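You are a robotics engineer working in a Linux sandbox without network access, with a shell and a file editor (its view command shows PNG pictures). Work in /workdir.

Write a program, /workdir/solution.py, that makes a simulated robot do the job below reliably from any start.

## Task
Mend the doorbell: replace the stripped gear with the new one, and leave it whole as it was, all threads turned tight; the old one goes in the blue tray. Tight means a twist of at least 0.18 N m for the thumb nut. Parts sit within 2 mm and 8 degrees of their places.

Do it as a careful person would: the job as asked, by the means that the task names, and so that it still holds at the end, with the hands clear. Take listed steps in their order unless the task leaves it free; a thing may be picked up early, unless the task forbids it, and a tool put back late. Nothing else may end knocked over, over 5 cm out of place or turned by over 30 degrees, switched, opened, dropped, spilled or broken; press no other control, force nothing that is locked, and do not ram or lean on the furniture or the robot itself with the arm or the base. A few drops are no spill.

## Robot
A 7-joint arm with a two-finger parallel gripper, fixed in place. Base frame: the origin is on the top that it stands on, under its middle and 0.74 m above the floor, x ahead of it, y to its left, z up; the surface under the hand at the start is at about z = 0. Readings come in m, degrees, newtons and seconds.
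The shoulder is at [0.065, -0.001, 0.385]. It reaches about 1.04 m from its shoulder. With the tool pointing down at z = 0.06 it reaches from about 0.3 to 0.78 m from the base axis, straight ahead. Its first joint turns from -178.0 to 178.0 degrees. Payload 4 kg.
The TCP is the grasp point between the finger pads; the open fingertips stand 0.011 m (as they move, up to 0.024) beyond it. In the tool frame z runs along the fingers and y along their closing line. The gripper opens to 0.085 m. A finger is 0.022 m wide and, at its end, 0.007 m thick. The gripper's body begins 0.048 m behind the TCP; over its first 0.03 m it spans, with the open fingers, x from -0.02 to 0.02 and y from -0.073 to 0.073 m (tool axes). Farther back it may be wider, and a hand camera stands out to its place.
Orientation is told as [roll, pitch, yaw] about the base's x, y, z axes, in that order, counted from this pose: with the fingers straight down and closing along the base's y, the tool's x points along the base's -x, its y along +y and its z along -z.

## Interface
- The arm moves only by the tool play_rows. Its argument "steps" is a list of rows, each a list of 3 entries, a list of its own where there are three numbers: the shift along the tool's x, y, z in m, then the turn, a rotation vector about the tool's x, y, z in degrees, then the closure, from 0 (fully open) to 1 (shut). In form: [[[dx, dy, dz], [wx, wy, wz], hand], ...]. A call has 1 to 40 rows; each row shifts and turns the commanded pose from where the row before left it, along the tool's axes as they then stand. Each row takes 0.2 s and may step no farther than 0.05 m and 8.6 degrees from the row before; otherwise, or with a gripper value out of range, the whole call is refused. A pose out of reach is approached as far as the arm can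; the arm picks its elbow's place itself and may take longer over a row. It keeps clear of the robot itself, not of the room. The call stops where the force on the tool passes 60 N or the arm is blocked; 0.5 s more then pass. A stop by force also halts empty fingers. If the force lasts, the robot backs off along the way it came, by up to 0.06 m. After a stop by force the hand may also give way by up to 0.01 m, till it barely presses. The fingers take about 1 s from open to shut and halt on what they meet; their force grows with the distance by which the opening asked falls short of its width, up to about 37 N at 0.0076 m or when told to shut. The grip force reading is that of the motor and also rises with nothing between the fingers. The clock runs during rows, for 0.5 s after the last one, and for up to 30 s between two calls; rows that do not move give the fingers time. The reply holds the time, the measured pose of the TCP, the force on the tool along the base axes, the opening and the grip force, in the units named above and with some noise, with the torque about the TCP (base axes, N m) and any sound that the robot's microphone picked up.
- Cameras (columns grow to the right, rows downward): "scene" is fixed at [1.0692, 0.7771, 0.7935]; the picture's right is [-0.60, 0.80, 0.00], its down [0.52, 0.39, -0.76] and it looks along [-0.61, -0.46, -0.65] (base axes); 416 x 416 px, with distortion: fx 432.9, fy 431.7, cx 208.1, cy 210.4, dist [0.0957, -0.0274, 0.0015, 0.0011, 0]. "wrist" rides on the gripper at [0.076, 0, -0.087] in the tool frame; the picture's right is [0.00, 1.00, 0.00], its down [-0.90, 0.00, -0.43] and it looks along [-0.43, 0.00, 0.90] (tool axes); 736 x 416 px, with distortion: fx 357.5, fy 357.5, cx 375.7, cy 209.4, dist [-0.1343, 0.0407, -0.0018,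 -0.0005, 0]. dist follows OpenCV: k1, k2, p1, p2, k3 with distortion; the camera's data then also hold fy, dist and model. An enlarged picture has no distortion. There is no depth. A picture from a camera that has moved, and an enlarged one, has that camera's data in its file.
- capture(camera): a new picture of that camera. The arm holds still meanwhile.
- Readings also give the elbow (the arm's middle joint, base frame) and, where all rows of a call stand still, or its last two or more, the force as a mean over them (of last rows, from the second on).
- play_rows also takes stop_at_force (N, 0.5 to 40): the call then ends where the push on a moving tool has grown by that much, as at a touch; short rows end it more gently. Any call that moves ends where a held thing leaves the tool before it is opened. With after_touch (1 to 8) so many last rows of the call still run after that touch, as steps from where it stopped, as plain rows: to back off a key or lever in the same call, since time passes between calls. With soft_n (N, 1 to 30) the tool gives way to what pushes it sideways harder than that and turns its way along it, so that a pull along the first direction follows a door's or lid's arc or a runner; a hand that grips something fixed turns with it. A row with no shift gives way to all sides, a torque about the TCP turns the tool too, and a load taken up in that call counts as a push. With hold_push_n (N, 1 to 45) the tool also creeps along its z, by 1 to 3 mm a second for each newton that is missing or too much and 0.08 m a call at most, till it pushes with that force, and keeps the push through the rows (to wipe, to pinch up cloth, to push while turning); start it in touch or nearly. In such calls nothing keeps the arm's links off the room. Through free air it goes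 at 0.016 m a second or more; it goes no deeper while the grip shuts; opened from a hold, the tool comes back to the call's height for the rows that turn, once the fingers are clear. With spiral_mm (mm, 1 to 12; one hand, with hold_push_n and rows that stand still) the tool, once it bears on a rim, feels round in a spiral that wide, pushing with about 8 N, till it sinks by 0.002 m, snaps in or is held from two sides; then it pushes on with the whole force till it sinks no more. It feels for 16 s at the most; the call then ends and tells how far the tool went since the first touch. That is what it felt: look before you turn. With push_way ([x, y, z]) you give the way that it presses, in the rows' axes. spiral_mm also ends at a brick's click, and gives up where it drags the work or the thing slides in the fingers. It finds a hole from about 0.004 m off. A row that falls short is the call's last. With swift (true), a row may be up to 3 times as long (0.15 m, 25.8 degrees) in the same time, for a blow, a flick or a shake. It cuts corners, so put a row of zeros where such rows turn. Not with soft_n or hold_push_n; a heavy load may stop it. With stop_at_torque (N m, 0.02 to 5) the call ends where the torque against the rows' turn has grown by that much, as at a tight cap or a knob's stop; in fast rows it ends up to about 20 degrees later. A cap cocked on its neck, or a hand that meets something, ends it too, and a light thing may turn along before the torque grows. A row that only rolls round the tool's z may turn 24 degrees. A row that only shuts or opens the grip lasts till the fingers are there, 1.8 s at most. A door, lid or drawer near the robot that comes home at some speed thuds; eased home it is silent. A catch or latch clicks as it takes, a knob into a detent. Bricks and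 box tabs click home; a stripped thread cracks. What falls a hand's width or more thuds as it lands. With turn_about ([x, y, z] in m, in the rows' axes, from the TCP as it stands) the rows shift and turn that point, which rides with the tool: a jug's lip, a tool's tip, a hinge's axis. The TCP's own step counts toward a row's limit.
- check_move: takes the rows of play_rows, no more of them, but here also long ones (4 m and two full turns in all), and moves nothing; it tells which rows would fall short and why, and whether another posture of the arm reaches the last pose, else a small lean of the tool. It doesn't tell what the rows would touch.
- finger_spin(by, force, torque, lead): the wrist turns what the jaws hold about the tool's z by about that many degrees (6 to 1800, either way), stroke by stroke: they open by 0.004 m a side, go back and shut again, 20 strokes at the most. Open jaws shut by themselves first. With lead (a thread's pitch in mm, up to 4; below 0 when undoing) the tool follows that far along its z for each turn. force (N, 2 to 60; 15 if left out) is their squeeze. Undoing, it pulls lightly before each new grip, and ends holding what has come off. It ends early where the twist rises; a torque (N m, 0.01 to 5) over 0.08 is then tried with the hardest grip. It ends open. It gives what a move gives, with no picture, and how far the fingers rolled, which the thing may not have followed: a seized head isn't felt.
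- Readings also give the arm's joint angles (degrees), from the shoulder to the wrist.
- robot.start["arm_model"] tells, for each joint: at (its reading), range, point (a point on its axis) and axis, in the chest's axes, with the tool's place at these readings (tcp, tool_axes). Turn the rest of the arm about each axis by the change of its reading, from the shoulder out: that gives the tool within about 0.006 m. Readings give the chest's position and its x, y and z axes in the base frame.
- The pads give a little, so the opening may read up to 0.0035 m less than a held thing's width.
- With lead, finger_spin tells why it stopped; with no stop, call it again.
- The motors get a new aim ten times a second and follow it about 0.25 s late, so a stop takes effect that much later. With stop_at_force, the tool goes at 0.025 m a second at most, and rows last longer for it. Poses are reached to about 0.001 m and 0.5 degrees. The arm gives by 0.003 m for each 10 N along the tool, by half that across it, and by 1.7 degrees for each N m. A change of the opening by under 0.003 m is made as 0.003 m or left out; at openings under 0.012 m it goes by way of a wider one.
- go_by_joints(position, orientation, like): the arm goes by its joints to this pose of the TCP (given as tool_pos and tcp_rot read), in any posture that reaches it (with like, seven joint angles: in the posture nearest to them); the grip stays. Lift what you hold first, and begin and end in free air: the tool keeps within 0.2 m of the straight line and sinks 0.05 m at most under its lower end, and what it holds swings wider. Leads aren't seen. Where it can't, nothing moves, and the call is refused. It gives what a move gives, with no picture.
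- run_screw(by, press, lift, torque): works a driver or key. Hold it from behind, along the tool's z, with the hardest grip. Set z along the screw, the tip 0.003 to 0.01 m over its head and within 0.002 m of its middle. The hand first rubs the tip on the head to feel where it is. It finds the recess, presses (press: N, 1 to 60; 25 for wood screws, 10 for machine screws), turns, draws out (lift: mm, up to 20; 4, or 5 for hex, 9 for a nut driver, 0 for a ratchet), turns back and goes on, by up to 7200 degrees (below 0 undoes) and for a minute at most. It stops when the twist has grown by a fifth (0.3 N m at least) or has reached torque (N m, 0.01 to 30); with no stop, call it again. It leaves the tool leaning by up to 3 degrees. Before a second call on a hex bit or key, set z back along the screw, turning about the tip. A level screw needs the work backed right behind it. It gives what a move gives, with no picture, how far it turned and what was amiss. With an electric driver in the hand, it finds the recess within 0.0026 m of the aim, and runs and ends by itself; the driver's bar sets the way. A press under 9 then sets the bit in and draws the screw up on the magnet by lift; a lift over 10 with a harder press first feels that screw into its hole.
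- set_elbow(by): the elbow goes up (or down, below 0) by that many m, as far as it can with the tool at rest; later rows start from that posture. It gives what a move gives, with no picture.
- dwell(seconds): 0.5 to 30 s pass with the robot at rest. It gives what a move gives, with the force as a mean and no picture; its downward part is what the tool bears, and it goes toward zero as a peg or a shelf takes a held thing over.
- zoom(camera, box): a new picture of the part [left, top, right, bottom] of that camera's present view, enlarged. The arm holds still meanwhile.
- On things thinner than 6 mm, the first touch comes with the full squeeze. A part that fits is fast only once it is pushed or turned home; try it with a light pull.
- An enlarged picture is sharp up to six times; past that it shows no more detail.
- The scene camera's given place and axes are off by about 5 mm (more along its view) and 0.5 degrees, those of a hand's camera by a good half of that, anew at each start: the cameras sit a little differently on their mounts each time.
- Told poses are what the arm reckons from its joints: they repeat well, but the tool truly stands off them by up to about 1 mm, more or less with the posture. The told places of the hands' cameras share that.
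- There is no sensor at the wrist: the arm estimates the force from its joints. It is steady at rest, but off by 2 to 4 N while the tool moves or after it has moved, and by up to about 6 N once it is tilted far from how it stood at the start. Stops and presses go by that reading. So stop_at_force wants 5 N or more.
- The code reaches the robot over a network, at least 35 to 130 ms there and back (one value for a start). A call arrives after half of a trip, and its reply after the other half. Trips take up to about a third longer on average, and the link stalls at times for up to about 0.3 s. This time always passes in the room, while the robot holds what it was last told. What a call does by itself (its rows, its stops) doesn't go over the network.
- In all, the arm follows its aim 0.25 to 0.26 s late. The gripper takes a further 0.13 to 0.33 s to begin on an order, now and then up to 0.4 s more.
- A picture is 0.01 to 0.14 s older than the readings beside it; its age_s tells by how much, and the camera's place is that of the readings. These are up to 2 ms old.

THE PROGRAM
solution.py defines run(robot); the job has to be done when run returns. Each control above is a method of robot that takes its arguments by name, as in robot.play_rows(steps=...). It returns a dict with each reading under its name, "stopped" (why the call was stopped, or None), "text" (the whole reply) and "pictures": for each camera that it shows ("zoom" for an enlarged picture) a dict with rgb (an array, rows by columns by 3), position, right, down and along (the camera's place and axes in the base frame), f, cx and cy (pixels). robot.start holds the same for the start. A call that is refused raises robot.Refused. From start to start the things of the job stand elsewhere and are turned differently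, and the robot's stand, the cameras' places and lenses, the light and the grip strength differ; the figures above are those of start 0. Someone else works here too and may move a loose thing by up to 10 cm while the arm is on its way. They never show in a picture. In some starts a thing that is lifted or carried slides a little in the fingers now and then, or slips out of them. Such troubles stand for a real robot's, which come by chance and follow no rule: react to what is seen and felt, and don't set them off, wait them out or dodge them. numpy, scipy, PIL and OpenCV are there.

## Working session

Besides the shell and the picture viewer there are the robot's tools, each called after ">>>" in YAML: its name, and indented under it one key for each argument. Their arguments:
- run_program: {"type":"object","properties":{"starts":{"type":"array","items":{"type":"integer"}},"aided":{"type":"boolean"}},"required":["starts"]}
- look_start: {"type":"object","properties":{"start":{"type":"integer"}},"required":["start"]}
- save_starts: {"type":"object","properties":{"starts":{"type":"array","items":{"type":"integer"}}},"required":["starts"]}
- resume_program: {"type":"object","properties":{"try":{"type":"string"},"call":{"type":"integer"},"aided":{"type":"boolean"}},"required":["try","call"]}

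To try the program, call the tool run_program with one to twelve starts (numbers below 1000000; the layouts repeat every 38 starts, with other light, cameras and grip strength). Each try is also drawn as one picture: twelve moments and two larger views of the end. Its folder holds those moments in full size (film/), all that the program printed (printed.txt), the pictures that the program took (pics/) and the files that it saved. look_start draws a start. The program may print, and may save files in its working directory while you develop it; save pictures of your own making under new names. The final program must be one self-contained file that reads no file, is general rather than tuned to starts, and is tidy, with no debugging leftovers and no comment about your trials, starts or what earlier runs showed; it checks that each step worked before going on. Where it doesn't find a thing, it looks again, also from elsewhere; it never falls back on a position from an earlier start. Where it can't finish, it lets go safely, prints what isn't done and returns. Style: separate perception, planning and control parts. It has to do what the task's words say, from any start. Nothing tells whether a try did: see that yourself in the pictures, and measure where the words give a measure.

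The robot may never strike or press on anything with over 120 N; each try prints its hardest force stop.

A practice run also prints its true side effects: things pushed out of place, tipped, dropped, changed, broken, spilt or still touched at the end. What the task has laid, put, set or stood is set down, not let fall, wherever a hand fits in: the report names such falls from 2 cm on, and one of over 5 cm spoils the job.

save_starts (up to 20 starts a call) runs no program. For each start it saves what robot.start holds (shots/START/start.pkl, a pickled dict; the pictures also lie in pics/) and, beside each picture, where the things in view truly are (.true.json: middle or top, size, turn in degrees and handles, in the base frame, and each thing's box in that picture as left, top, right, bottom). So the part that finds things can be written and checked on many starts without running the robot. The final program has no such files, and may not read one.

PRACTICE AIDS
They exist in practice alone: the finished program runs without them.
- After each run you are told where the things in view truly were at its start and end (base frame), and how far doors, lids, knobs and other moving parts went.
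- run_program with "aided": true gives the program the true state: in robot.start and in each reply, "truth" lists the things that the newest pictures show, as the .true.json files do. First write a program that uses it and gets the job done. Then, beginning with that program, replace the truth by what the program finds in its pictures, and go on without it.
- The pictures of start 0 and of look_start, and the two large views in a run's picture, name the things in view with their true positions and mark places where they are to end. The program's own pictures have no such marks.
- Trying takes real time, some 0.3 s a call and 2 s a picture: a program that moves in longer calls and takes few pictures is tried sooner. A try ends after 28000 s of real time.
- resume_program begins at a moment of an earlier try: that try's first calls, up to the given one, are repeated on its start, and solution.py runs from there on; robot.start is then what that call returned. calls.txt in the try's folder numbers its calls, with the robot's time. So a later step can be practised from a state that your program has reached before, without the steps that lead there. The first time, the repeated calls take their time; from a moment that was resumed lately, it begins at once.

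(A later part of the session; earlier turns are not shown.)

View /workdir/dev/a.png

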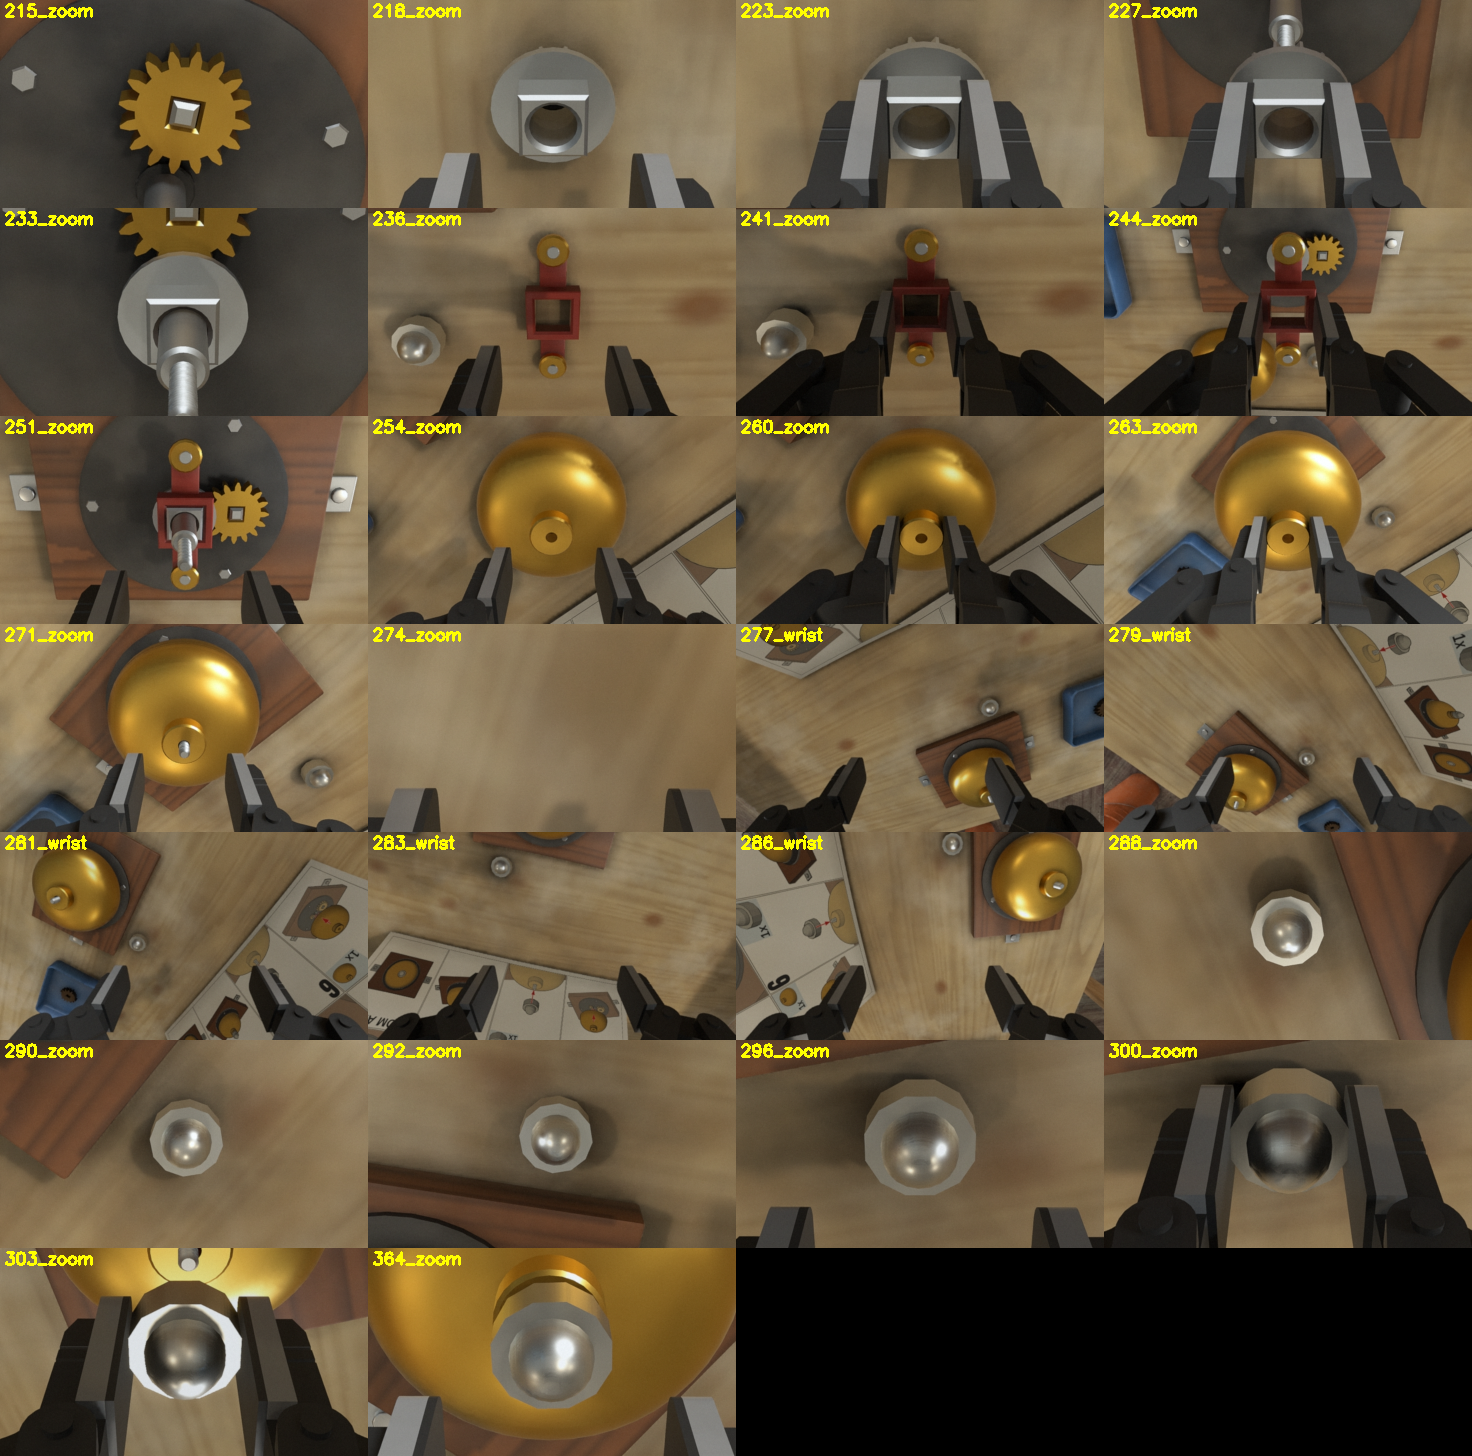

